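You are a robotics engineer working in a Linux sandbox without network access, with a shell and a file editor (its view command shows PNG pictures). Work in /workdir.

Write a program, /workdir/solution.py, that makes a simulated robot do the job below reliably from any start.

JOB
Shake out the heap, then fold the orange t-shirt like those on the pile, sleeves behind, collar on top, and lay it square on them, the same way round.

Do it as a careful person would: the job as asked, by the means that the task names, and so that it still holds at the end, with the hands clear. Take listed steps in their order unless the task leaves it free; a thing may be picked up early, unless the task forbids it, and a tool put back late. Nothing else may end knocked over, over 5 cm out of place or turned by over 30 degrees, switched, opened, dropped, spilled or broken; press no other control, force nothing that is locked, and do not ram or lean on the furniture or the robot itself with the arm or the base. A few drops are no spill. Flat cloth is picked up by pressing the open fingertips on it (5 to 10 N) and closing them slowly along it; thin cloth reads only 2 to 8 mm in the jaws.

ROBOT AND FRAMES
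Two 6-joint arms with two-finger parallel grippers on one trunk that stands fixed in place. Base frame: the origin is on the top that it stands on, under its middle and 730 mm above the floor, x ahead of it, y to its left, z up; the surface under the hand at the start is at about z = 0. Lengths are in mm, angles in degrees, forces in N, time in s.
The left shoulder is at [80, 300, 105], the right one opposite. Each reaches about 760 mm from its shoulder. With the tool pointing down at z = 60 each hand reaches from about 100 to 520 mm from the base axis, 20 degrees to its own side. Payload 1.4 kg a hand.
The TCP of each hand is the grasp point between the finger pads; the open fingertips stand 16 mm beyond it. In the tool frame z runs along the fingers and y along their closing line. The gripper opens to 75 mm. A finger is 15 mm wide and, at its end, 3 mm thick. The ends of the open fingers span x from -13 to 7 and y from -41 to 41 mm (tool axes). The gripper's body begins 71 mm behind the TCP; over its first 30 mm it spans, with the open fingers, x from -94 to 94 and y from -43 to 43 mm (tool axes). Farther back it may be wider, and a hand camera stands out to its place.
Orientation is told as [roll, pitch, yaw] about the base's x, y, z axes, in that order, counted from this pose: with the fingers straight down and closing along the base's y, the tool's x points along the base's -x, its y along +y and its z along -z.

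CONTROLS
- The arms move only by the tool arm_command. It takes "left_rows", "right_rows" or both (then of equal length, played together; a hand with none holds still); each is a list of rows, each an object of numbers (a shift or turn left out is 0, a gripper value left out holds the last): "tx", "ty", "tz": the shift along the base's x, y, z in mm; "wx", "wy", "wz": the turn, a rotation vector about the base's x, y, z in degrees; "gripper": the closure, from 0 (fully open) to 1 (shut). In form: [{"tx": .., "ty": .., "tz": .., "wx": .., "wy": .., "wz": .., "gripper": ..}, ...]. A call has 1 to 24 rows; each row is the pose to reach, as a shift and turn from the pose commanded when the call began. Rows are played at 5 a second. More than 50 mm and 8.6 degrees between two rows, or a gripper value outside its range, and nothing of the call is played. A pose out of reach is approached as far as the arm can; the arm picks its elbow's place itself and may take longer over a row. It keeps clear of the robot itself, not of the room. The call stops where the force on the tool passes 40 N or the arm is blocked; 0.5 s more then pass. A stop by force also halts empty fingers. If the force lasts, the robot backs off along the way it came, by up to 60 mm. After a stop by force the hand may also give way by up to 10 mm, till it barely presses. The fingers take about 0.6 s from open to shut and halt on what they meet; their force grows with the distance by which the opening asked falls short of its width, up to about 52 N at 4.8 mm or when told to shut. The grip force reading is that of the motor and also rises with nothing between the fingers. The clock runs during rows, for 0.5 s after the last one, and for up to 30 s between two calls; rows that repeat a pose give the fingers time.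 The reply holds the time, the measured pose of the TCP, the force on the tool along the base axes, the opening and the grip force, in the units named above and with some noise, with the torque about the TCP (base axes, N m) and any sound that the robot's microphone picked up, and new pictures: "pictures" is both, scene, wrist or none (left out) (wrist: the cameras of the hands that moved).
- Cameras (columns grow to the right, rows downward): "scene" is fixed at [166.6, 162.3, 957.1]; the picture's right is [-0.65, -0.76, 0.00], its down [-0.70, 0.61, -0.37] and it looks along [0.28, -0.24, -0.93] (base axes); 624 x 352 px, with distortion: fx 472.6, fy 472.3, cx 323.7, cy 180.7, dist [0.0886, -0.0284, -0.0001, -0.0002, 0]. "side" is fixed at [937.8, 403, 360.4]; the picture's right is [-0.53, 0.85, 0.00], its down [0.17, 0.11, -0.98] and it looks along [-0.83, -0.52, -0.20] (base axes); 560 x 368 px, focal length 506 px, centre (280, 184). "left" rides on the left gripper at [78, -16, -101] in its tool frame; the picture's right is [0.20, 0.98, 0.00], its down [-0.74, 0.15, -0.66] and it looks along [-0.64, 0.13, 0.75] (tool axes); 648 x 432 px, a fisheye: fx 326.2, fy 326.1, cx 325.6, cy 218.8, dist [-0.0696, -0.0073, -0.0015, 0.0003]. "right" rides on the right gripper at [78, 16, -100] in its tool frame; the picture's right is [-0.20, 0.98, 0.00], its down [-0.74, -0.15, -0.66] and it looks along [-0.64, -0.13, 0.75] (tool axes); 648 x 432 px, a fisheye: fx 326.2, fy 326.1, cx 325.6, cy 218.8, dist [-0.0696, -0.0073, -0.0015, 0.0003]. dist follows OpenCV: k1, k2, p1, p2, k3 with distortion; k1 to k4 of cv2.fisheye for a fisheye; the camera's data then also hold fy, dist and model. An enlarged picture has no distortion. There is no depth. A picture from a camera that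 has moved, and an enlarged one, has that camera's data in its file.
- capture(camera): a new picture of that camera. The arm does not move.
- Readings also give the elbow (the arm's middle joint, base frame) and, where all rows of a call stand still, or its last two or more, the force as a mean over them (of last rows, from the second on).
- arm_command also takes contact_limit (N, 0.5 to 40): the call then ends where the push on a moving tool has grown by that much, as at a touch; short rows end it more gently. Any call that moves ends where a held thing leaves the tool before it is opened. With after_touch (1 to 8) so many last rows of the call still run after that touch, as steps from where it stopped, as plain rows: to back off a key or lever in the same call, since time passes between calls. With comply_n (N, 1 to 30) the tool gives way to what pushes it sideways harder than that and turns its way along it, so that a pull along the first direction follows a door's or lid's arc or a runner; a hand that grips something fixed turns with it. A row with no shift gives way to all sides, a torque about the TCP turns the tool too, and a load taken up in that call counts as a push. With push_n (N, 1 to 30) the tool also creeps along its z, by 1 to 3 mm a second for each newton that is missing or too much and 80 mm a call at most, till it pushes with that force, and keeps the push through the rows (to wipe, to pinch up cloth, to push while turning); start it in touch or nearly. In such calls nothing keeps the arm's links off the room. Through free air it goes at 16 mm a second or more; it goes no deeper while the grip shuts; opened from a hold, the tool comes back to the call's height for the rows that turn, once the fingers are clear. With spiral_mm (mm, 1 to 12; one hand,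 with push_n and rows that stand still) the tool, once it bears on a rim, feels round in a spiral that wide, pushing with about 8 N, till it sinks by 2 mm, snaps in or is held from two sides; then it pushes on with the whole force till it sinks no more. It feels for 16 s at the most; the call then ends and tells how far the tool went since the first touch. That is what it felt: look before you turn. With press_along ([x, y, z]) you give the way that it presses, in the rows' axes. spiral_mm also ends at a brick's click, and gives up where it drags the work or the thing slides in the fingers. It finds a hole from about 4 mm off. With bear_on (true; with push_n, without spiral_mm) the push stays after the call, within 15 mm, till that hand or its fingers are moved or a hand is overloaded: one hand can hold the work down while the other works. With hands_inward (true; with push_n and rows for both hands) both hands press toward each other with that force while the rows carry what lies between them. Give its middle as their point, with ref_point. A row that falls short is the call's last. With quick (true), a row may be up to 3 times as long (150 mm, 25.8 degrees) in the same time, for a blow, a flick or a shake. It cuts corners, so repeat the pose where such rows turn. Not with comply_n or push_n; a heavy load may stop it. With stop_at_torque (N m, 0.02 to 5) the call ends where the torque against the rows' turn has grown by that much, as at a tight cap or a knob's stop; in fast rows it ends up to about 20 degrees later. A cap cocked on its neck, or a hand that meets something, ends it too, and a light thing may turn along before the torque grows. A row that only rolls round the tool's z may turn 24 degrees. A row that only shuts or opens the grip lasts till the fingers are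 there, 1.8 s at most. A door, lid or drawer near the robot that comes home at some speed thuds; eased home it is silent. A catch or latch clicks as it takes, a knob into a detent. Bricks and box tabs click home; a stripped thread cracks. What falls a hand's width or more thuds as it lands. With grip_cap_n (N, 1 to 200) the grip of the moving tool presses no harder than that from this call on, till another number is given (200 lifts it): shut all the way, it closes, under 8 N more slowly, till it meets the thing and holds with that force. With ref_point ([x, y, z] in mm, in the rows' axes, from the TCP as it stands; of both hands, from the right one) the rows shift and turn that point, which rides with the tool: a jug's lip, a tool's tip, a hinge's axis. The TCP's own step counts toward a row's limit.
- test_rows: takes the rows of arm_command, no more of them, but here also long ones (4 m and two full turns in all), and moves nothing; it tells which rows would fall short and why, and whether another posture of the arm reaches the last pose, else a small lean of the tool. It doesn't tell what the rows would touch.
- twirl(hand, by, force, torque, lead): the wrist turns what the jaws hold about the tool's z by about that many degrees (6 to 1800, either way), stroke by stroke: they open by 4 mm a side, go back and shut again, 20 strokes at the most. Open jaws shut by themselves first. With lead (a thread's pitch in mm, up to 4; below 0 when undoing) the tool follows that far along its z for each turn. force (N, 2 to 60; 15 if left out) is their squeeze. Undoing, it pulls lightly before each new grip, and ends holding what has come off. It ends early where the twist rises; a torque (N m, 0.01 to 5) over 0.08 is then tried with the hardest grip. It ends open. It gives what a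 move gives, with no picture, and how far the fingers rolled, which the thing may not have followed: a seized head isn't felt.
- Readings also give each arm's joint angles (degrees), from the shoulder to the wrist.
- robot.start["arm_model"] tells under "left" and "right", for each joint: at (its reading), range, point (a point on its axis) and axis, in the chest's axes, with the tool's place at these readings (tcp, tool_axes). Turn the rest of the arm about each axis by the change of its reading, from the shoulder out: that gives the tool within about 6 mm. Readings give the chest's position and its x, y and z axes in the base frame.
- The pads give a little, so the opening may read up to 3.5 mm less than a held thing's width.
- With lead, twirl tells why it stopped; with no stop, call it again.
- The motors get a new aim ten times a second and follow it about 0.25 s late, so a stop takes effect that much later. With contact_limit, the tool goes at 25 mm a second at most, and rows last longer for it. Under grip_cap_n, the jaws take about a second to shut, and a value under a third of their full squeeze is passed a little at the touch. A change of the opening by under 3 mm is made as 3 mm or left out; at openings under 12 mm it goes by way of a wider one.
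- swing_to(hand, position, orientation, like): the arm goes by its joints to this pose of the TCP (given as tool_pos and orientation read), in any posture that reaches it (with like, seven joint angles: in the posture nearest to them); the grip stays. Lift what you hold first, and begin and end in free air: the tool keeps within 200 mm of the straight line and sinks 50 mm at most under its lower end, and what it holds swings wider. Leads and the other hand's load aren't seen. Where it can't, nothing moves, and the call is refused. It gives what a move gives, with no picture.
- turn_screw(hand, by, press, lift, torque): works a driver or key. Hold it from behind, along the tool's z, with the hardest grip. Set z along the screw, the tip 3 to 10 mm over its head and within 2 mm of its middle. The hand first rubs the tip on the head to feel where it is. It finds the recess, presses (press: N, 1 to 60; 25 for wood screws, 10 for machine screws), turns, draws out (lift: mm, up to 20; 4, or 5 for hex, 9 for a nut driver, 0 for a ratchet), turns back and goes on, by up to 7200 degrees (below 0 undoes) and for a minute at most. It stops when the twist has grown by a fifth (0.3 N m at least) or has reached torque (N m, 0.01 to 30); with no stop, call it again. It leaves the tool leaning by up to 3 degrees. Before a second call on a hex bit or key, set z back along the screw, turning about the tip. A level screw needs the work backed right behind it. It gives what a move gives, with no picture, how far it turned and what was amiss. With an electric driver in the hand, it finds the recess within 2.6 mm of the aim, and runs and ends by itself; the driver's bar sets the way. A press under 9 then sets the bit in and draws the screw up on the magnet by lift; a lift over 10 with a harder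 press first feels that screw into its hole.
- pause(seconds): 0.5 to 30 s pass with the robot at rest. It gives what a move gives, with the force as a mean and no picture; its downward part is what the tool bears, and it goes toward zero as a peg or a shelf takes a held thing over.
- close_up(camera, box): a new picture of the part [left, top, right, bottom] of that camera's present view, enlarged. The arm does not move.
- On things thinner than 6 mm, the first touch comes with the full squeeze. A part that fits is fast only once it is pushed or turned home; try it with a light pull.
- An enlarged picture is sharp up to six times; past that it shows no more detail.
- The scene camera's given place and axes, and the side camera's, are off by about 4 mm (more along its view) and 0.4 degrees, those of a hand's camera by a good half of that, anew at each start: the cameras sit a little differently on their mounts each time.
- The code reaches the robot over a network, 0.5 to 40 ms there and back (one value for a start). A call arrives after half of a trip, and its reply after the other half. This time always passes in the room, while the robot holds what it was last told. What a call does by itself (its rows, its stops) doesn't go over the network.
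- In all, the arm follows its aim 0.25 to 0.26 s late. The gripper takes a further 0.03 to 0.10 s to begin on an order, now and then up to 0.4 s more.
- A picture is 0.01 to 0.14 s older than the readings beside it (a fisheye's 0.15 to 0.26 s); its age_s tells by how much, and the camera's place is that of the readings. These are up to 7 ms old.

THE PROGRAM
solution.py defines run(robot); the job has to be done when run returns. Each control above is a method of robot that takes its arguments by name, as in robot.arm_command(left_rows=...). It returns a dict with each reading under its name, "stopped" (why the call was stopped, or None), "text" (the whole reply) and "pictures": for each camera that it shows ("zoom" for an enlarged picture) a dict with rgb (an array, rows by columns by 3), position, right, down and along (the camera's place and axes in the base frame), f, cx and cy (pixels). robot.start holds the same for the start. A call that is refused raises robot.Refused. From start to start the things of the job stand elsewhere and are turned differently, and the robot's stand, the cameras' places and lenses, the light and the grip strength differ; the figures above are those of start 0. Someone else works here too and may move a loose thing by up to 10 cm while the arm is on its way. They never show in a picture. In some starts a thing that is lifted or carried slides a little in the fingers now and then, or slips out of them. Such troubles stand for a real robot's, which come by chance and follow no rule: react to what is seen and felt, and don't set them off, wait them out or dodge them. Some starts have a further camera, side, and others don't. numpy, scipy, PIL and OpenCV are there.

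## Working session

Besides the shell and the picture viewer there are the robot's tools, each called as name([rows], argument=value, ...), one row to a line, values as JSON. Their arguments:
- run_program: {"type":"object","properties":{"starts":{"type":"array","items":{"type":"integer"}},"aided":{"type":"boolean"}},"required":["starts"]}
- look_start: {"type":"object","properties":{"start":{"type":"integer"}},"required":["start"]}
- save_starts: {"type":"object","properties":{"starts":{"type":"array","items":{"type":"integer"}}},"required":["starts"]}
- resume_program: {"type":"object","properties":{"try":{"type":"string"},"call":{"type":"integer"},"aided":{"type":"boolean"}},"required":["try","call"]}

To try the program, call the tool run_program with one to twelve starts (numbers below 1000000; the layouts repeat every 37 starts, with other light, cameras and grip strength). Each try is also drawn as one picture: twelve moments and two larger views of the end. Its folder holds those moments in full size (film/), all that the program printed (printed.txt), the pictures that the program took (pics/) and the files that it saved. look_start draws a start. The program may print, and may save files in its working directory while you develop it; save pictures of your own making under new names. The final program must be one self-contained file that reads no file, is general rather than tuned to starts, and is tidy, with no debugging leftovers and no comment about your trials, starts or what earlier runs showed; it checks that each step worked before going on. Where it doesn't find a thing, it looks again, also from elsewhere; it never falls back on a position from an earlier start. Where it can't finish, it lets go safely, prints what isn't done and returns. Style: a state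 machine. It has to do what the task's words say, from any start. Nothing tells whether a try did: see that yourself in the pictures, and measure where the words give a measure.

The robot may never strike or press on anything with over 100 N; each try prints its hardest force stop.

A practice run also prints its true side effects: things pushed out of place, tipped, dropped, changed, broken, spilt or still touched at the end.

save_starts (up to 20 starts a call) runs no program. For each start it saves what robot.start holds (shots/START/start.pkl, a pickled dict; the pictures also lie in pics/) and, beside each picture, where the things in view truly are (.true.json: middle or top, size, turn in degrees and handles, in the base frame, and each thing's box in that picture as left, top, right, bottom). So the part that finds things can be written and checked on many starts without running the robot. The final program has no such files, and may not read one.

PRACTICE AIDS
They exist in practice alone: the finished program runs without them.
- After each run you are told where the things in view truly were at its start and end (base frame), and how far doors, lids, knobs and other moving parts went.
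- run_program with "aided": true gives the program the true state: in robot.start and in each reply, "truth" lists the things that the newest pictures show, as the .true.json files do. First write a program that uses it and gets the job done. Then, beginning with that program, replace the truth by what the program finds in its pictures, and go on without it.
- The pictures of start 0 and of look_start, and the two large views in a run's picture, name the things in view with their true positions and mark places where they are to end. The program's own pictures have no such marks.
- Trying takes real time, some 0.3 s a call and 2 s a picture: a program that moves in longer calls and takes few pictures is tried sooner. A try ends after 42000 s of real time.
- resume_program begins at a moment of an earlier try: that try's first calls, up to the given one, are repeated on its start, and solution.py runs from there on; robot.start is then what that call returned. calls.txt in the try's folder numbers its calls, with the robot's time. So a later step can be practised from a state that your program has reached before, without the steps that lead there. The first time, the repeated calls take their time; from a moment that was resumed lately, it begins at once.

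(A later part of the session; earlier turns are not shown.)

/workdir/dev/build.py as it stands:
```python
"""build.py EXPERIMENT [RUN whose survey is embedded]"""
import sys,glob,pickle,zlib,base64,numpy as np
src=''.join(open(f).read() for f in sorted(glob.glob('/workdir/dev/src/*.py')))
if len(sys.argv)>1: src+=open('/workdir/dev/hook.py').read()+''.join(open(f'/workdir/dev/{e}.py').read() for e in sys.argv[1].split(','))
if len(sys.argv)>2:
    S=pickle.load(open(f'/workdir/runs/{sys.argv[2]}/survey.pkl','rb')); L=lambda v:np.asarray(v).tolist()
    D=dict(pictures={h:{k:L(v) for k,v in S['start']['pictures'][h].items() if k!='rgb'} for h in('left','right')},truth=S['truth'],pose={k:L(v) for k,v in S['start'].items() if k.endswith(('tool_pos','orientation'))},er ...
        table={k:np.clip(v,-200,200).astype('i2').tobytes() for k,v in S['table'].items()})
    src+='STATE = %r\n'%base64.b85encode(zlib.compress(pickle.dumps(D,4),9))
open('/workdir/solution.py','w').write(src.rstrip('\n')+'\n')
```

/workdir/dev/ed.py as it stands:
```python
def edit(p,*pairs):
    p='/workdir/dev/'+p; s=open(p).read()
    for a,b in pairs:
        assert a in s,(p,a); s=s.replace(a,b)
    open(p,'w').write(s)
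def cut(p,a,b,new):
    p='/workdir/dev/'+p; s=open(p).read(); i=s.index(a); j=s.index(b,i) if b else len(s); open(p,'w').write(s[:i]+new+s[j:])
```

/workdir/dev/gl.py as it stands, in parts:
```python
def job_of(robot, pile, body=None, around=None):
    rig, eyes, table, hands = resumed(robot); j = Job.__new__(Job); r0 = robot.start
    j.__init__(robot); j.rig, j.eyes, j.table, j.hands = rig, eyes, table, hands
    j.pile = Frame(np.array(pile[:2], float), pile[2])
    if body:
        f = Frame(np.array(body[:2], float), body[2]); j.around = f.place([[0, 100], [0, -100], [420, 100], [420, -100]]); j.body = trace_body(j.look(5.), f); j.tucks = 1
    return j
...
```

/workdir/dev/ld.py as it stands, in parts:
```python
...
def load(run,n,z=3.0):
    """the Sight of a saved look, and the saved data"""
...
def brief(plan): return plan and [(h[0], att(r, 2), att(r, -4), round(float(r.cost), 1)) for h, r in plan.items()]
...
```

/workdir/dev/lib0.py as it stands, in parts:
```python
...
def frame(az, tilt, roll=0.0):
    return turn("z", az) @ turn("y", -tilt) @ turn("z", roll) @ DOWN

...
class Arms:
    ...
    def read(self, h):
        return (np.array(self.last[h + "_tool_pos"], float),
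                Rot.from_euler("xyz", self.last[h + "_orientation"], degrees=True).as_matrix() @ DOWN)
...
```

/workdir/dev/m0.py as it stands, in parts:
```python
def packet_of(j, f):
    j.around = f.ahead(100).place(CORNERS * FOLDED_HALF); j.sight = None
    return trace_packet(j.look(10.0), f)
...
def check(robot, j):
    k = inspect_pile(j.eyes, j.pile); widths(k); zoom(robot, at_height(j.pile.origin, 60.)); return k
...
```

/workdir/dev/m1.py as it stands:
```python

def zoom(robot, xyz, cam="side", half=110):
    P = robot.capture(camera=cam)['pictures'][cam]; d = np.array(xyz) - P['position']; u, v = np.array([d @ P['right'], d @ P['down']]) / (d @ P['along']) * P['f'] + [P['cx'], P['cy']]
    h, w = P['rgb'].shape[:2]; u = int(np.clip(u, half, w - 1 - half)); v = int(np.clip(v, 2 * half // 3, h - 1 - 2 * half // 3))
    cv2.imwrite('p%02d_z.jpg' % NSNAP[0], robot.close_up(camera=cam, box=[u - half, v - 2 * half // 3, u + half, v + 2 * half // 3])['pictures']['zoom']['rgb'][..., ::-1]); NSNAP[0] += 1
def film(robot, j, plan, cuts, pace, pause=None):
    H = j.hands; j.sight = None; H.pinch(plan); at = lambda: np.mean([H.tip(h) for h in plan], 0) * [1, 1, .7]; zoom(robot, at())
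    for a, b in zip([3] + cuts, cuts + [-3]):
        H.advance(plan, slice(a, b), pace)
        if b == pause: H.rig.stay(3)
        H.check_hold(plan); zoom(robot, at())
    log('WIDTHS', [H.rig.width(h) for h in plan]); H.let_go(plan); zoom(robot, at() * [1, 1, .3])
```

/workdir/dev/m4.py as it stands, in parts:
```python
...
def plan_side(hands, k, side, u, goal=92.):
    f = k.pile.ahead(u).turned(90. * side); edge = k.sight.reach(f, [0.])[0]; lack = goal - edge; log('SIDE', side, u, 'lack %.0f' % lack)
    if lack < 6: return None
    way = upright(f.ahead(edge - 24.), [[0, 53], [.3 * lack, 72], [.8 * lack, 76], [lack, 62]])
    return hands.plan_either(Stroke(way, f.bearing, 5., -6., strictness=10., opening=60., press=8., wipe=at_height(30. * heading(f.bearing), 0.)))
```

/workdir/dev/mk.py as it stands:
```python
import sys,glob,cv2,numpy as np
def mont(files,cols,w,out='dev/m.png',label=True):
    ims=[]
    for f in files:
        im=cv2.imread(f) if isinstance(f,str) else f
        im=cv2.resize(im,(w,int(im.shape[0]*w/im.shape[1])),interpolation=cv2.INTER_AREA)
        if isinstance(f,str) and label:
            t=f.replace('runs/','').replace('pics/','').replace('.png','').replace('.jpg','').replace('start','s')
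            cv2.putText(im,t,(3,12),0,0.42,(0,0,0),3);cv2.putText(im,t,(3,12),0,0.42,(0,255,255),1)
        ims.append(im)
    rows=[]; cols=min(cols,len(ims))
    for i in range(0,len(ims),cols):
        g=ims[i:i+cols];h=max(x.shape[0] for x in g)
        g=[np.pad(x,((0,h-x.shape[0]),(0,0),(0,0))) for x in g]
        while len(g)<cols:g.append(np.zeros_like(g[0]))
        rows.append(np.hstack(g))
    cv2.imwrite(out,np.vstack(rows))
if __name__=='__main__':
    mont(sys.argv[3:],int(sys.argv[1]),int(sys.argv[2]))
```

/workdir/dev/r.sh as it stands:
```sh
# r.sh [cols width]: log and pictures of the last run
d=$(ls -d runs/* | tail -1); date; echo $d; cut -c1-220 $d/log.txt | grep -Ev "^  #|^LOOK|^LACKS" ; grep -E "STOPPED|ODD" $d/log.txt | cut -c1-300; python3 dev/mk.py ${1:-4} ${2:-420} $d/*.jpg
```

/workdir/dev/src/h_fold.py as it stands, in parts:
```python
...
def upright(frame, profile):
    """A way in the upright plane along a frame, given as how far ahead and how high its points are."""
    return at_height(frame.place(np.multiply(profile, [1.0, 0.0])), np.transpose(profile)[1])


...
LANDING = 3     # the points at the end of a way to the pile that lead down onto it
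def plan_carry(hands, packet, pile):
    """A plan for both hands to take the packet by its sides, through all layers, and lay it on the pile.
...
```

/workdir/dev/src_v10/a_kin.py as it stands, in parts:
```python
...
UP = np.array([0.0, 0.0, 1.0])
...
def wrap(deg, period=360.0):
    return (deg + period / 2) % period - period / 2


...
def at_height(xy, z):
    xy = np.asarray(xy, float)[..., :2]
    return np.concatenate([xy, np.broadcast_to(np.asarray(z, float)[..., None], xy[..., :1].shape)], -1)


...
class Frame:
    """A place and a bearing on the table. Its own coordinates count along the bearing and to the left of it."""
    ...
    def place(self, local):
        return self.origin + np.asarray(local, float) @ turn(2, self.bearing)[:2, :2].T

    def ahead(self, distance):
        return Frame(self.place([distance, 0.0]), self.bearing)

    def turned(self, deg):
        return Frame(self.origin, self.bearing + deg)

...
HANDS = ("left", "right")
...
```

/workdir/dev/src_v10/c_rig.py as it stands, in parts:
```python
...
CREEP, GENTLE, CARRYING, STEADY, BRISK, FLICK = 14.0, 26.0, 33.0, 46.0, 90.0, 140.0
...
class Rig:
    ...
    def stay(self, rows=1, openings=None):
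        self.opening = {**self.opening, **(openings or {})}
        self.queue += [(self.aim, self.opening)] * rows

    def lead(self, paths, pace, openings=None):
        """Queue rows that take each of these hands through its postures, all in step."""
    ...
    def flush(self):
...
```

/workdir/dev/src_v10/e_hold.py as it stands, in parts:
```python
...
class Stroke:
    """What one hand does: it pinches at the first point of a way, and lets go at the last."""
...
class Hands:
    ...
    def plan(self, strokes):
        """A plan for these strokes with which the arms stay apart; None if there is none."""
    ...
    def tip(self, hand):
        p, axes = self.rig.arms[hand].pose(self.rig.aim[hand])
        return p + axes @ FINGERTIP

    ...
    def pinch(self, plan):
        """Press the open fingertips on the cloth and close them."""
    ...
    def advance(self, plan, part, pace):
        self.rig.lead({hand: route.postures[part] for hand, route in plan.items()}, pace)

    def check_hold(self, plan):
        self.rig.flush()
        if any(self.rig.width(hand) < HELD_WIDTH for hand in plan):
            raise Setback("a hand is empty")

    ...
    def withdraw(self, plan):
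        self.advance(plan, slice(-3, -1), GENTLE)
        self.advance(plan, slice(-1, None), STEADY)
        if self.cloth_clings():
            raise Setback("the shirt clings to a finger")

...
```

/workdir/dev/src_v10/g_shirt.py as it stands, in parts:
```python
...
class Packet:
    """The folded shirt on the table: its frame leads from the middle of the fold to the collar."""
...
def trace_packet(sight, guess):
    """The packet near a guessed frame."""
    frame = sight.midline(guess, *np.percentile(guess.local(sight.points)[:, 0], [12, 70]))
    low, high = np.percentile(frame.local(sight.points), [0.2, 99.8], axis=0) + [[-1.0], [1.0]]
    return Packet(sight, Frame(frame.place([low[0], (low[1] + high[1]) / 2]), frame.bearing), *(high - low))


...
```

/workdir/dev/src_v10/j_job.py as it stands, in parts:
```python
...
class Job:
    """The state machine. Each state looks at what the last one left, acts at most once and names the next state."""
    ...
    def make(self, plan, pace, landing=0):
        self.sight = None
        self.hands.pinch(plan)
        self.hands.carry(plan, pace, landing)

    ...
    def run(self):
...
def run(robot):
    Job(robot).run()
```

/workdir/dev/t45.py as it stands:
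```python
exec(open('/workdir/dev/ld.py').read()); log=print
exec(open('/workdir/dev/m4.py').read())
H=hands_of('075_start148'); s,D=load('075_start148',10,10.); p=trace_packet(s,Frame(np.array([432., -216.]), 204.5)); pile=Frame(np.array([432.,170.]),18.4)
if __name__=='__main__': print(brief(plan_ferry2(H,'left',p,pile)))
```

resume_program(try="075_start148", call=230, aided=true)

```text
start 148: the program ran to its end; ended at 436 s after 39 calls; force stops 0; side effects: none; picture: runs/077_start148/film.png
truly, at the start (base frame, mm): orange t-shirt middle [396.0, -240.0, 32.0], its own corners (two of the hem, then the upper outer ends) [[386.0, -284.0, 2.0], [380.0, -221.0, 1.0], [374.0, -143.0, 1.0], [458.0, -262.0, 1.0]], the middle of its top edge [379.0, -210.0, 51.0], 20% lying open; folded blue t-shirt middle [431.0, 169.0, 39.0], turned 108.0 degrees; folded white t-shirt middle [429.0, 171.0, 18.0], turned 105.0 degrees; linen board middle [431.0, 175.0, 4.0], turned 107.0 degrees; small wash basket middle [172.0, -657.0, 33.0], turned 94.0 degrees
truly, at the end (base frame, mm): orange t-shirt middle [435.0, 189.0, 67.0], its own corners (two of the hem, then the upper outer ends) [[376.0, 145.0, 71.0], [410.0, 202.0, 63.0], [385.0, 232.0, 50.0], [406.0, 64.0, 50.0]], the middle of its top edge [344.0, 182.0, 72.0], 29% lying open; folded blue t-shirt middle [431.0, 169.0, 39.0], turned 108.0 degrees; folded white t-shirt middle [429.0, 171.0, 18.0], turned 105.0 degrees; linen board middle [431.0, 175.0, 4.0], turned 107.0 degrees
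```

```bash
cd /workdir; sh dev/r.sh 4 400
```

```text
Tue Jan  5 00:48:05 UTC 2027
runs/077_start148
PACKET [433, -215] 204.7 [232, 201] short -7 fill 0.96
PINCH [('l', (0, -40, 0), (0, -20, 15), 11.7)] [-6]
WIDTHS [4.4]
OVERHANG far,left,near,right [17, 27, 0, 13] b [3, 3, 13, 8] skew -6 fill 0.75 collar -4 3.1 flaw 1.59 True 97.0
NOTE sides [99, 107, 111, 120, 121] [55, 77, 102, 104, 97]
SIDE 1 -40.0 lack -28
SIDE -1 -40.0 lack -12
```

View /workdir/dev/m.png

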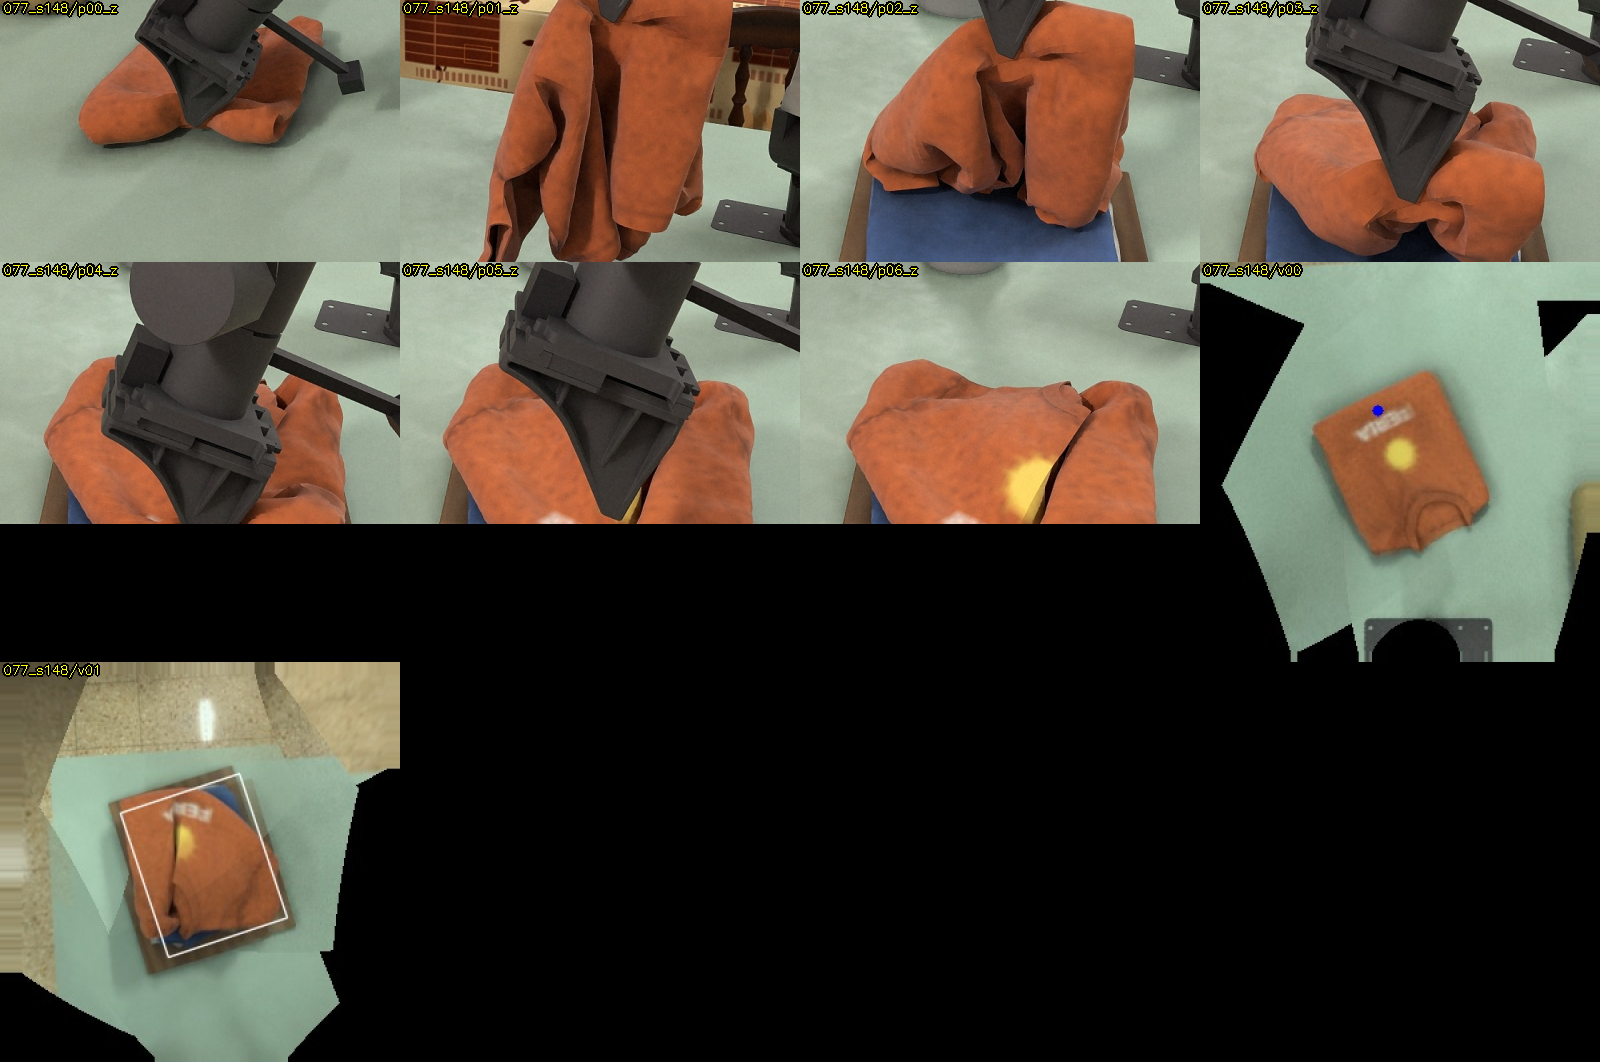

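```bash
cd /workdir/dev; cat >> m4.py <<'E'
def plan_roof(hands, hand, packet, pile, hold=120., opening=70., twist=90., back=0., high=110., tilt=0., low=16.):
    raised = upright(packet.frame.ahead(hold), [[0, 3], [0, 40], [0, 80], [0, high + 20]])
    laid = upright(pile.ahead(packet.length / 2 - hold), [[-back, 50 + high], [-back, 50 + .75 * high], [-.45 * back, 50 + .45 * high], [0, 50 + low]])
    way = np.vstack([raised, np.linspace(at_height(raised[-1], laid[0, 2]), laid[0], 5)[1:-1], laid])
    turning = wrap(pile.bearing + 180.0 - packet.frame.bearing)
    across = packet.frame.bearing + 180.0 + twist + np.interp(np.arange(len(way)), [3, 7], [0.0, turning])
    t = np.interp(np.arange(len(way)), [0, 3, 8, 10], [0, tilt, tilt, 0])
    return hands.plan({hand: Stroke(way, across, 5.0, t * (twist == 0), -t * (twist != 0), strictness=20.0, opening=opening, press=10.0)})
E
cat > m2.py <<'E'
def main(robot):
    if robot.start['time_s'] < 1: return Job(robot).run()
    j = job_of(robot, (432, 170, 18.4)); p = packet_of(j, Frame(np.array([432., -216.]), 204.5))
    film(robot, j, plan_roof(j.hands, 'right', p, j.pile), [-6], CARRYING, -6); k = check(robot, j)
    for side in (1, -1):
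        if plan := plan_side(j.hands, k, side, -15., 98.): film(robot, j, plan, [], CREEP); k = check(robot, j)
E
sed -i 's/half=110/half=150/' m1.py; sed -i 's/plan_ferry2(H,.left./plan_roof(H,"right"/' t45.py; python3 t45.py;  cd ..; python3 dev/build.py m0,trace,gl,x1,m1,m4,m2 075_start148; python3 -c "import solution"
```

```text
[('r', (0, -30, 0), (0, -50, 0), 10.1)]
```

```bash
cd /workdir/dev; sed -i 's/strictness=20.0, opening=opening/strictness=80.0, opening=opening/' m4.py; python3 t45.py;  cd ..; python3 dev/build.py m0,trace,gl,x1,m1,m4,m2 075_start148; python3 -c "import solution"
```

```text
[('r', (0, -30, 0), (0, -50, 0), 16.3)]
```

resume_program(try="075_start148", call=230, aided=true)

```text
start 148: the program ran to its end; ended at 477 s after 74 calls; force stops 0; side effects: none; picture: runs/078_start148/film.png
truly, at the start (base frame, mm): orange t-shirt middle [396.0, -240.0, 32.0], its own corners (two of the hem, then the upper outer ends) [[386.0, -284.0, 2.0], [380.0, -221.0, 1.0], [374.0, -143.0, 1.0], [458.0, -262.0, 1.0]], the middle of its top edge [379.0, -210.0, 51.0], 20% lying open; folded blue t-shirt middle [431.0, 169.0, 39.0], turned 108.0 degrees; folded white t-shirt middle [429.0, 171.0, 18.0], turned 105.0 degrees; linen board middle [431.0, 175.0, 4.0], turned 107.0 degrees; small wash basket middle [172.0, -657.0, 33.0], turned 94.0 degrees
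truly, at the end (base frame, mm): orange t-shirt middle [453.0, 140.0, 67.0], its own corners (two of the hem, then the upper outer ends) [[413.0, 77.0, 72.0], [414.0, 121.0, 65.0], [379.0, 213.0, 51.0], [436.0, 133.0, 76.0]], the middle of its top edge [352.0, 81.0, 51.0], 27% lying open; folded blue t-shirt middle [431.0, 169.0, 39.0], turned 108.0 degrees; folded white t-shirt middle [429.0, 171.0, 18.0], turned 105.0 degrees; linen board middle [431.0, 175.0, 4.0], turned 107.0 degrees
```

```bash
cd /workdir; sh dev/r.sh 5 320
```

```text
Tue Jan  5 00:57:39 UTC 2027
runs/078_start148
PACKET [431, -216] 204.7 [231, 201] short -9 fill 0.96
PINCH [('r', (0, -30, 0), (0, -50, 0), 16.3)] [0]
WIDTHS [8.4]
OVERHANG far,left,near,right [5, -18, 0, -32] b [3, 7, 5, 6] skew -5 fill 0.77 collar -25 13.6 flaw 2.00 False 120.0
NOTE sides [75, 72, 64, 54, 39] [56, 47, 45, 57, 62]
SIDE 1 -15.0 lack 37
PINCH [('l', (0, 0, 0), (0, 0, 0), 0.0)] [-6]
WIDTHS [9.6]
OVERHANG far,left,near,right [3, 21, 6, -43] b [4, 3, 6, 14] skew 6 fill 0.80 collar -19 4.9 flaw 1.74 True 112.0
NOTE sides [108, 112, 113, 112, 108] [41, 30, 28, 35, 49]
SIDE -1 -15.0 lack 68
PINCH [('l', (0, -20, 0), (0, -20, 0), 3.1)] [-6]
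WIDTHS [11.2]
OVERHANG far,left,near,right [6, -27, 16, 31] b [8, 3, 10, 7] skew 8 fill 0.77 collar -39 5.2 flaw 1.55 True 108.0
NOTE sides [49, 58, 59, 65, 65] [104, 108, 111, 121, 124]
```

View /workdir/dev/m.png

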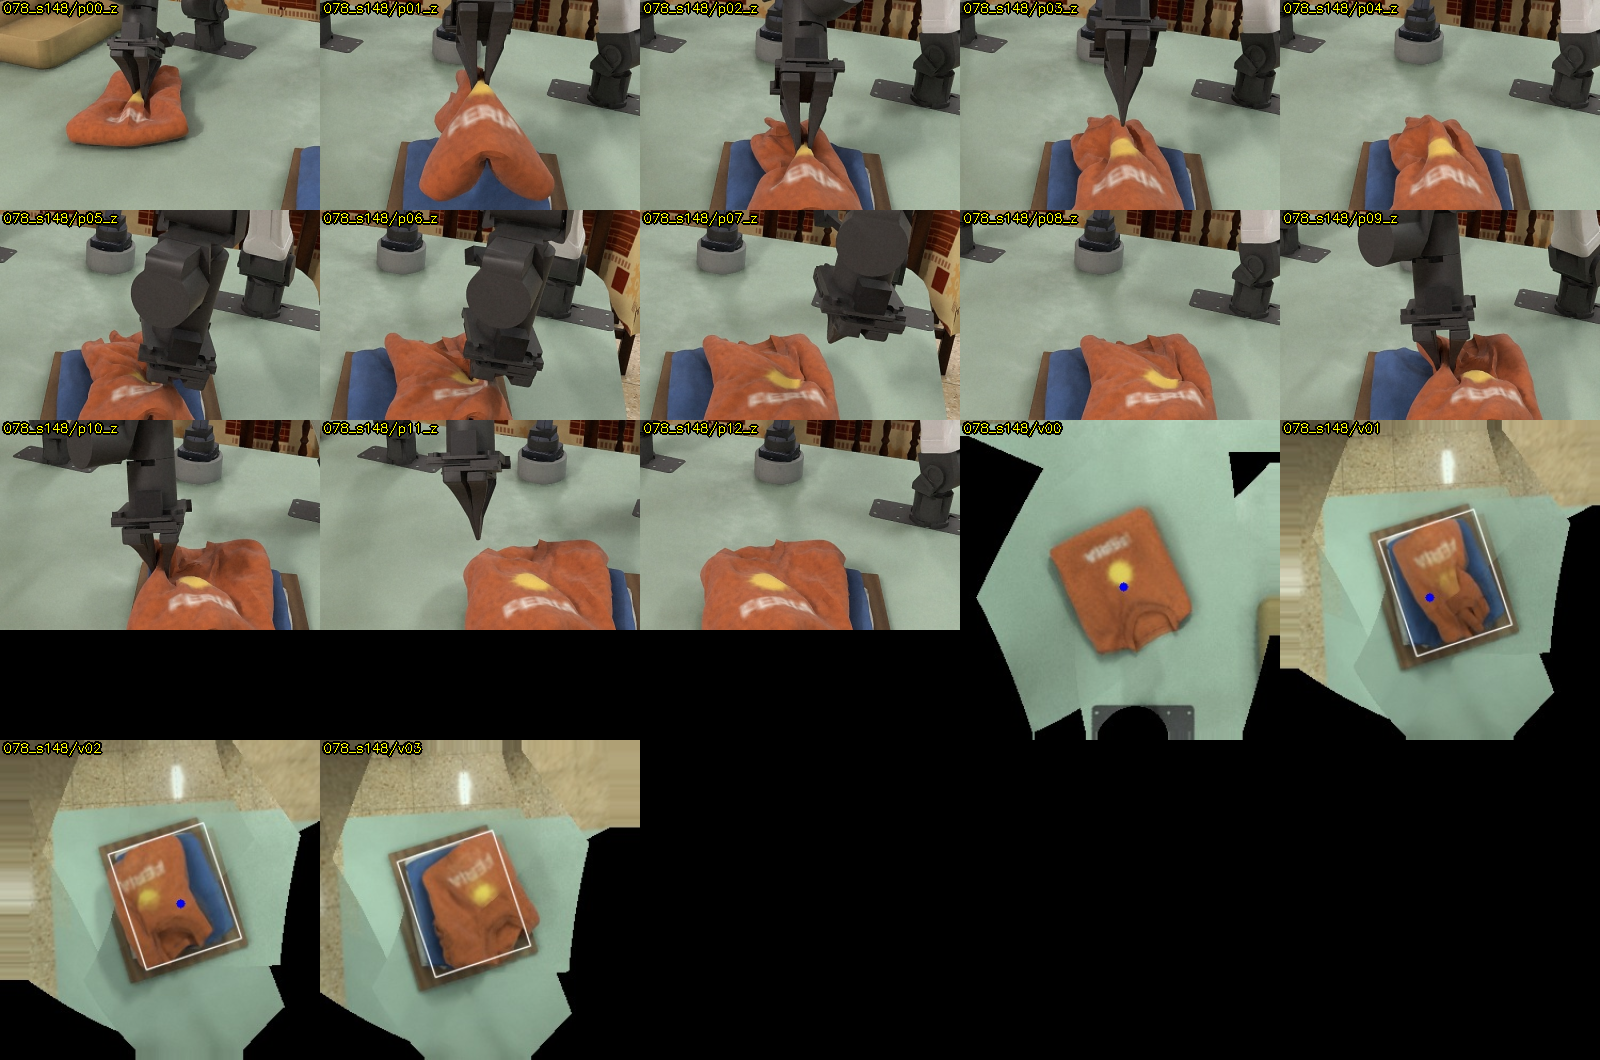

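```bash
cd /workdir/dev; cat >> m4.py <<'E'
def plan_rub(hands, hand, packet, pile, moves, hold=120., opening=70., twist=90., floor=50.):
    """moves: u, v, z, opening, pitch"""
    moves = np.array(moves, float)
    raised = upright(packet.frame.ahead(hold), [[0, 3], [0, 40], [0, 80], [0, moves[0, 2] + 20]])
    laid = at_height(pile.ahead(packet.length / 2 - hold).place(moves[:, :2]), floor + moves[:, 2])
    way = np.vstack([raised, np.linspace(raised[-1], laid[0], 5)[1:-1], laid])
    turning = wrap(pile.bearing + 180.0 - packet.frame.bearing)
    across = packet.frame.bearing + 180.0 + twist + np.interp(np.arange(len(way)), [3, 7], [0.0, turning])
    t = np.r_[np.linspace(0, moves[0, 4], 4), [moves[0, 4]] * 3, moves[:, 4]]
    return hands.plan({hand: Stroke(way, across, 5.0, t * (twist == 0), -t * (twist != 0), strictness=40.0, opening=opening, press=10.0)})
def rub(robot, j, plan, moves, shots, pace=CREEP):
    H = j.hands; j.sight = None; H.pinch(plan); (h, r), = plan.items(); at = lambda: H.tip(h) * [1, 1, .7]
    H.advance(plan, slice(3, 10), CARRYING); H.rig.stay(3); H.check_hold(plan); zoom(robot, at(), half=110)
    for i, m in enumerate(moves[1:], 1):
        H.rig.lead({h: r.postures[9 + i: 10 + i]}, pace, {h: m[3]})
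        if i in shots: H.rig.flush(); zoom(robot, at(), half=110)
    H.withdraw(plan); zoom(robot, at() * [1, 1, .3], half=110)
E
cat > m2.py <<'E'
def main(robot):
    if robot.start['time_s'] < 1: return Job(robot).run()
    j = job_of(robot, (432, 170, 18.4)); p = packet_of(j, Frame(np.array([432., -216.]), 204.5)); g = Frame(np.array([380., -120.]), 20.)
    Z = [110, 95, 85, 76, 68, 60, 52, 44, 36, 28, 20, 14, 10, 10, 10, 10, 14]; O = [0] * 12 + [20, 38, 56, 75, 75]
    M = [[28 * (-1) ** i * (0 < i < 16), 0, z, o, 0] for i, (z, o) in enumerate(zip(Z, O))]
    rub(robot, j, plan_rub(j.hands, 'right', p, g, M, floor=0.), M, (5, 8, 11, 15), 29.); packet_of(j, g.ahead(110).turned(180.))
E
cd ..; python3 dev/build.py m0,trace,gl,x1,m1,m4,m2 075_start148; python3 -c "import solution"
```

```text
(no output)
```

resume_program(try="075_start148", call=230, aided=true)

```text
start 148: the program ran to its end; ended at 439 s after 37 calls; force stops 0; side effects: none; picture: runs/079_start148/film.png
truly, at the start (base frame, mm): orange t-shirt middle [396.0, -240.0, 32.0], its own corners (two of the hem, then the upper outer ends) [[386.0, -284.0, 2.0], [380.0, -221.0, 1.0], [374.0, -143.0, 1.0], [458.0, -262.0, 1.0]], the middle of its top edge [379.0, -210.0, 51.0], 20% lying open; folded blue t-shirt middle [431.0, 169.0, 39.0], turned 108.0 degrees; folded white t-shirt middle [429.0, 171.0, 18.0], turned 105.0 degrees; linen board middle [431.0, 175.0, 4.0], turned 107.0 degrees; small wash basket middle [172.0, -657.0, 33.0], turned 94.0 degrees
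truly, at the end (base frame, mm): orange t-shirt middle [370.0, -111.0, 13.0], its own corners (two of the hem, then the upper outer ends) [[319.0, -163.0, 11.0], [320.0, -120.0, 9.0], [310.0, -90.0, 11.0], [356.0, -115.0, 14.0]], the middle of its top edge [264.0, -182.0, 2.0], 31% lying open
```

```bash
cd /workdir; sh dev/r.sh 4 360
```

```text
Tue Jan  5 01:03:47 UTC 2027
runs/079_start148
PACKET [433, -215] 204.6 [232, 201] short -7 fill 0.96
PINCH [('r', (0, -10, 0), (0, -10, 0), 0.5)] [0]
PACKET [464, -66] 207.7 [234, 196] short -9 fill 0.95
```

View /workdir/dev/m.png

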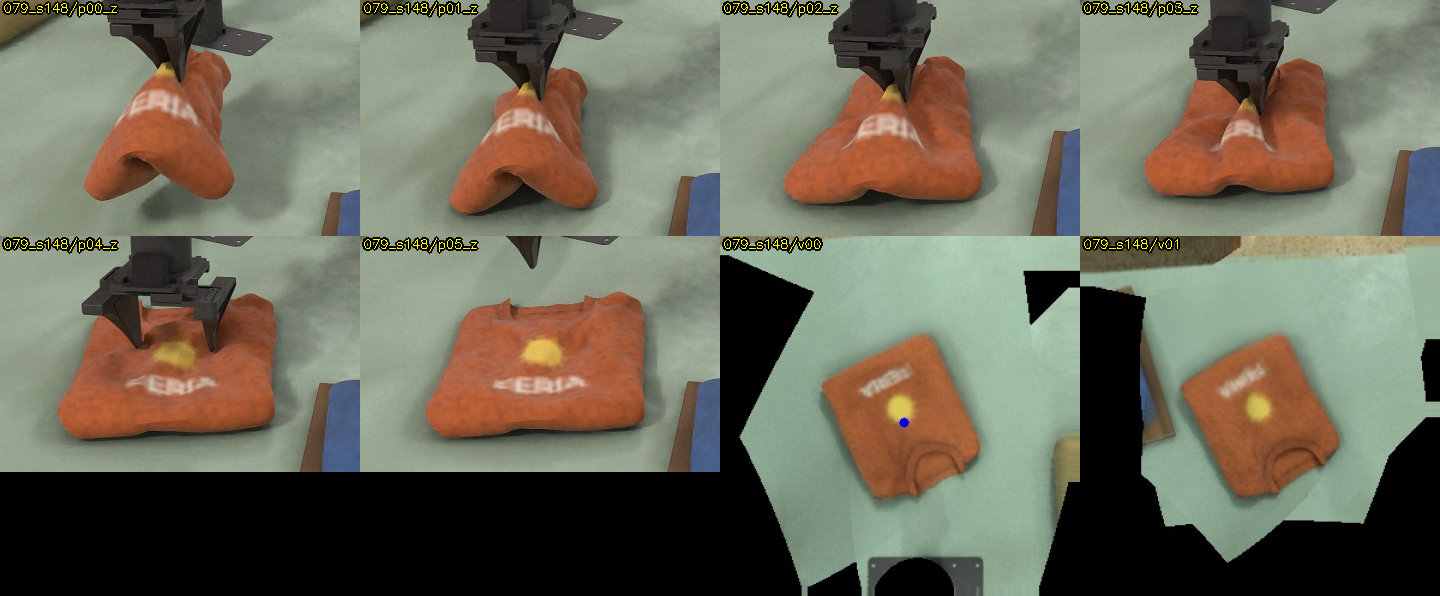

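```bash
cd /workdir/dev; cat > m2.py <<'E'
def on_pile(k):
    return trace_packet(k.sight, k.pile.turned(180.))
def main(robot):
    if robot.start['time_s'] < 1: return Job(robot).run()
    j = job_of(robot, (432, 170, 18.4)); p = packet_of(j, Frame(np.array([432., -216.]), 204.5))
    j.make(plan_carry(j.hands, p, Frame(j.pile.place([-20, -15]), j.pile.bearing - 10)), CARRYING, LANDING); k = check(robot, j)
    Z = [110, 85, 76, 68, 60, 52, 44, 36, 28, 20, 14, 12, 12, 12, 12, 12]; O = [0] * 11 + [20, 38, 56, 75, 75]; A = [0] + [22] * 9 + [18, 15, 12, 9, 5, 0]
    M = [[a * (-1) ** i, 0, z, o, 0] for i, (z, o, a) in enumerate(zip(Z, O, A))]
    rub(robot, j, plan_rub(j.hands, 'left', on_pile(k), j.pile, M, base=50.), M, (7, 10, 15), 23.); on_pile(check(robot, j))
E
python3 - <<'E'
from ed import *
edit('m4.py',("twist=90., floor=50.):","twist=90., floor=50., base=0.):"),("[[0, 3], [0, 40], [0, 80], [0, moves[0, 2] + 20]])","[[0, 3], [0, 40], [0, 80], [0, moves[0, 2] + 20]]) + base * UP"))
E
cd ..; python3 dev/build.py m0,trace,gl,x1,m1,m4,m2 075_start148; python3 -c "import solution"
```

```text
(no output)
```

resume_program(try="075_start148", call=230, aided=true)

```text
start 148: the program ran to its end; ended at 463 s after 53 calls; force stops 0; side effects: none; picture: runs/080_start148/film.png
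truly, at the start (base frame, mm): orange t-shirt middle [396.0, -240.0, 32.0], its own corners (two of the hem, then the upper outer ends) [[386.0, -284.0, 2.0], [380.0, -221.0, 1.0], [374.0, -143.0, 1.0], [458.0, -262.0, 1.0]], the middle of its top edge [379.0, -210.0, 51.0], 20% lying open; folded blue t-shirt middle [431.0, 169.0, 39.0], turned 108.0 degrees; folded white t-shirt middle [429.0, 171.0, 18.0], turned 105.0 degrees; linen board middle [431.0, 175.0, 4.0], turned 107.0 degrees; small wash basket middle [172.0, -657.0, 33.0], turned 94.0 degrees
truly, at the end (base frame, mm): orange t-shirt middle [439.0, 172.0, 70.0], its own corners (two of the hem, then the upper outer ends) [[410.0, 103.0, 84.0], [403.0, 164.0, 77.0], [391.0, 171.0, 61.0], [425.0, 158.0, 80.0]], the middle of its top edge [358.0, 116.0, 61.0], 22% lying open; folded blue t-shirt middle [431.0, 169.0, 39.0], turned 108.0 degrees; folded white t-shirt middle [429.0, 171.0, 18.0], turned 105.0 degrees; linen board middle [431.0, 175.0, 4.0], turned 107.0 degrees
```

```bash
cd /workdir; sh dev/r.sh 5 320
```

```text
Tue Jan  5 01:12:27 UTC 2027
runs/080_start148
PACKET [430, -216] 204.7 [230, 202] short -10 fill 0.95
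PINCH [('l', (0, 0, 0), (0, 0, 0), 0.0), ('r', (0, -20, 0), (0, -20, 0), 1.7)] [22, 6]
OVERHANG far,left,near,right [-11, 3, 20, 36] b [5, 6, 6, 13] skew -6 fill 0.80 collar 5 4.9 flaw 1.56 True 86.0
NOTE sides [63, 73, 80, 91, 96] [104, 129, 117, 113, 109]
PACKET [533, 162] 187.3 [232, 204] short -1 fill 0.91
PINCH [('l', (0, -20, 0), (0, -20, 0), 2.0)] [0]
OVERHANG far,left,near,right [-5, 4, -2, 3] b [6, 8, 4, 6] skew 7 fill 0.70 collar -33 3.4 flaw 1.51 True 106.0
NOTE sides [95, 93, 83, 62, 61] [53, 64, 81, 97, 92]
PACKET [516, 239] 218.4 [209, 162] short 28 fill 0.89
```

View /workdir/dev/m.png

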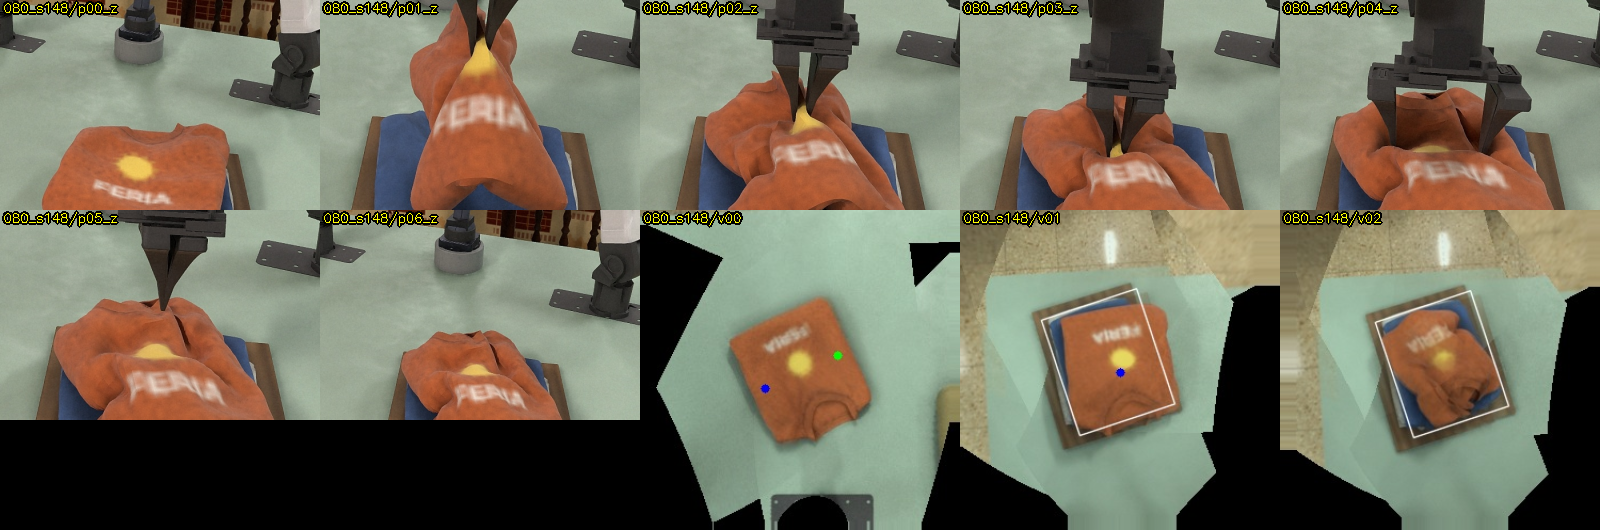

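```bash
cd /workdir/dev; grep -E "^LOOK" ../runs/080_start148/log.txt | cut -c1-40; sed -n '228,234p;250,262p' ../runs/080_start148/calls.txt | cut -c1-100; wc -l ../runs/080_start148/calls.txt; head -30 ../runs/080_start148/calls.txt | cut -c1-80
```

```text
LOOK 0 0 #7   call 7 area 44372 {'own_co
LOOK 1 1 #22   call 22 area 43004 {'own_
LOOK 2 2 #51   call 51 area 30144 {'own_
228 390.4 s arm_command
229 393.1 s arm_command
230 393.1 s capture
231 395.0 s arm_command
232 395.0 s capture
233 397.6 s arm_command
234 399.7 s arm_command
250 428.7 s capture
251 431.9 s arm_command
252 431.9 s capture
253 432.0 s capture
254 432.1 s close_up
255 437.7 s arm_command
256 438.4 s arm_command
257 439.1 s arm_command
258 441.6 s arm_command
259 441.6 s capture
260 441.6 s close_up
261 445.8 s arm_command
262 445.8 s capture
283 ../runs/080_start148/calls.txt
1 3.0 s arm_command
2 3.0 s capture
3 4.9 s arm_command
4 4.9 s capture
5 6.3 s arm_command
6 6.3 s capture
7 7.6 s arm_command
8 7.6 s capture
9 9.8 s arm_command
10 9.8 s capture
11 11.3 s arm_command
12 11.3 s capture
13 14.1 s arm_command
14 16.0 s arm_command
15 16.0 s capture
16 18.7 s arm_command
17 18.8 s capture
18 20.3 s arm_command
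19 20.3 s capture
20 22.0 s arm_command
21 22.1 s capture
22 24.2 s arm_command
23 24.2 s capture
24 25.7 s arm_command
25 25.8 s capture
26 27.9 s arm_command
27 27.9 s capture
28 29.6 s arm_command
29 29.6 s capture
30 31.4 s arm_command
```

```bash
cd /workdir/dev; tail -1 ../runs/079_start148/calls.txt; cat > t46.py <<'E'
__name__='x'; exec(open('/workdir/dev/t45.py').read())
s,D=load('079_start148',1,10.); p2=trace_packet(s,Frame(np.array([464., -66.]), 207))
Z = [110, 85, 76, 68, 60, 52, 44, 36, 28, 20, 14, 12, 12, 12, 12, 12]; O = [0] * 11 + [20, 38, 56, 75, 75]; A = [0] + [45] * 8 + [35, 28, 22, 18, 14, 8, 0]
M = [[a * (-1) ** i, 0, z, o, 0] for i, (z, o, a) in enumerate(zip(Z, O, A))]
for q in (p,p2):
  for h in HANDS: print(brief(plan_rub(H,h,q,pile,M)))
E
python3 t46.py
```

```text
267 438.9 s capture
None
[('r', (0, -30, 0), (0, -40, 15), 18.5)]
[('l', (0, -30, 0), (0, -30, -15), 28.2)]
[('r', (0, -40, 0), (0, -40, 15), 18.4)]
```

```bash
cd /workdir/dev; cat > m2.py <<'E'
def on_pile(k):
    return trace_packet(k.sight, k.pile.turned(180.))
def main(robot):
    if robot.start['time_s'] < 1: return Job(robot).run()
    j = job_of(robot, (432, 170, 18.4)); p = Packet(None, Frame(np.array([533., 162.]), 187.3), 232., 204.)
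    Z = [110, 85, 76, 68, 60, 52, 44, 36, 28, 20, 14, 12, 12, 12, 12, 12]; O = [0] * 11 + [20, 38, 56, 75, 75]; A = [0] + [45] * 8 + [40, 34, 28, 22, 16, 8, 0]
    M = [[a * (-1) ** i, 0, z, o, 0] for i, (z, o, a) in enumerate(zip(Z, O, A))]
    rub(robot, j, plan_rub(j.hands, 'left', p, j.pile, M, base=50.), M, (4, 5, 7, 8, 10, 15), 46.); on_pile(check(robot, j))
E
cd ..; python3 dev/build.py m0,trace,gl,x1,m1,m4,m2 075_start148; python3 -c "import solution"
```

```text
(no output)
```

resume_program(try="080_start148", call=254, aided=true)

```text
start 148: the program ran to its end; ended at 465 s after 38 calls; force stops 0; side effects: none; picture: runs/081_start148/film.png
truly, at the start (base frame, mm): orange t-shirt middle [396.0, -240.0, 32.0], its own corners (two of the hem, then the upper outer ends) [[386.0, -284.0, 2.0], [380.0, -221.0, 1.0], [374.0, -143.0, 1.0], [458.0, -262.0, 1.0]], the middle of its top edge [379.0, -210.0, 51.0], 20% lying open; folded blue t-shirt middle [431.0, 169.0, 39.0], turned 108.0 degrees; folded white t-shirt middle [429.0, 171.0, 18.0], turned 105.0 degrees; linen board middle [431.0, 175.0, 4.0], turned 107.0 degrees; small wash basket middle [172.0, -657.0, 33.0], turned 94.0 degrees
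truly, at the end (base frame, mm): orange t-shirt middle [444.0, 173.0, 68.0], its own corners (two of the hem, then the upper outer ends) [[414.0, 106.0, 66.0], [405.0, 164.0, 77.0], [392.0, 172.0, 63.0], [433.0, 163.0, 83.0]], the middle of its top edge [360.0, 130.0, 53.0], 24% lying open; folded blue t-shirt middle [431.0, 169.0, 39.0], turned 108.0 degrees; folded white t-shirt middle [429.0, 171.0, 18.0], turned 105.0 degrees; linen board middle [431.0, 175.0, 4.0], turned 107.0 degrees
```

```bash
cd /workdir; sh dev/r.sh 5 320
```

```text
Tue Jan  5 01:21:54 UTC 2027
runs/081_start148
PINCH [('l', (0, -20, 0), (0, -20, 0), 2.0)] [0]
OVERHANG far,left,near,right [0, 14, -4, 7] b [6, 8, 7, 4] skew 10 fill 0.70 collar -31 2.7 flaw 1.50 True 96.0
NOTE sides [103, 103, 89, 60, 66] [66, 76, 96, 100, 84]
PACKET [521, 243] 219.3 [209, 180] short 27 fill 0.87
```

View /workdir/dev/m.png

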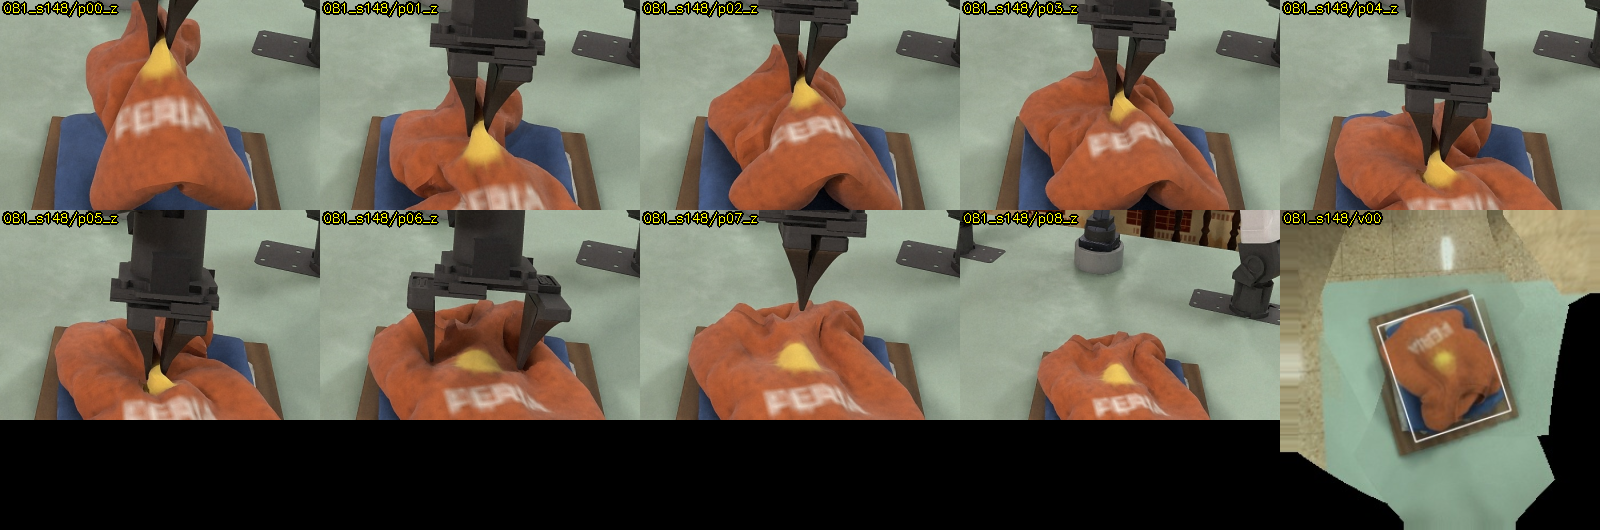

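```bash
cd /workdir/dev; cat > m2.py <<'E'
def on_pile(k):
    return trace_packet(k.sight, k.pile.turned(180.))
def main(robot):
    if robot.start['time_s'] < 1: return Job(robot).run()
    j = job_of(robot, (432, 170, 18.4)); p = Packet(None, Frame(np.array([533., 162.]), 187.3), 232., 204.)
    rub(robot, j, plan_rub(j.hands, 'left', p, j.pile, M, base=50., **V), M, SHOTS, PACE); on_pile(check(robot, j))
V = {}; PACE = 41.; SHOTS = (3, 5, 7, 9, 10, 14)
Z = [110, 85, 74, 64, 54, 46, 38, 30, 24, 20, 16, 12, 12, 12, 12]; O = [0] * 11 + [20, 38, 56, 75]; U = [-110, -110, -30, -110, -30, -110, -30, -110, -30, -110, -10, 12, -12, 8, 0]
M = [[u, 0, z, o, 0] for z, o, u in zip(Z, O, U)]
E
cd ..; python3 dev/build.py m0,trace,gl,x1,m1,m4,m2 075_start148; python3 -c "import solution"
```

```text
(no output)
```

resume_program(try="080_start148", call=254, aided=true)

```text
start 148: the program ran to its end; ended at 466 s after 38 calls; force stops 0; side effects: none; picture: runs/082_start148/film.png
truly, at the start (base frame, mm): orange t-shirt middle [396.0, -240.0, 32.0], its own corners (two of the hem, then the upper outer ends) [[386.0, -284.0, 2.0], [380.0, -221.0, 1.0], [374.0, -143.0, 1.0], [458.0, -262.0, 1.0]], the middle of its top edge [379.0, -210.0, 51.0], 20% lying open; folded blue t-shirt middle [431.0, 169.0, 39.0], turned 108.0 degrees; folded white t-shirt middle [429.0, 171.0, 18.0], turned 105.0 degrees; linen board middle [431.0, 175.0, 4.0], turned 107.0 degrees; small wash basket middle [172.0, -657.0, 33.0], turned 94.0 degrees
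truly, at the end (base frame, mm): orange t-shirt middle [414.0, 168.0, 68.0], its own corners (two of the hem, then the upper outer ends) [[392.0, 100.0, 67.0], [387.0, 154.0, 82.0], [365.0, 176.0, 62.0], [419.0, 158.0, 83.0]], the middle of its top edge [337.0, 110.0, 54.0], 23% lying open; folded blue t-shirt middle [431.0, 169.0, 39.0], turned 108.0 degrees; folded white t-shirt middle [429.0, 171.0, 18.0], turned 105.0 degrees; linen board middle [431.0, 175.0, 4.0], turned 107.0 degrees
```

```bash
cd /workdir; sh dev/r.sh 5 320
```

```text
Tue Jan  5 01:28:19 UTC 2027
runs/082_start148
PINCH [('l', (0, -20, 0), (0, -20, 0), 2.0)] [0]
OVERHANG far,left,near,right [-35, 14, 22, 7] b [6, 9, 12, 3] skew 6 fill 0.72 collar -28 4.4 flaw 1.42 True 104.0
NOTE sides [17, 106, 102, 85, 76] [2, 58, 75, 97, 101]
PACKET [494, 232] 219.0 [216, 172] short 9 fill 0.87
```

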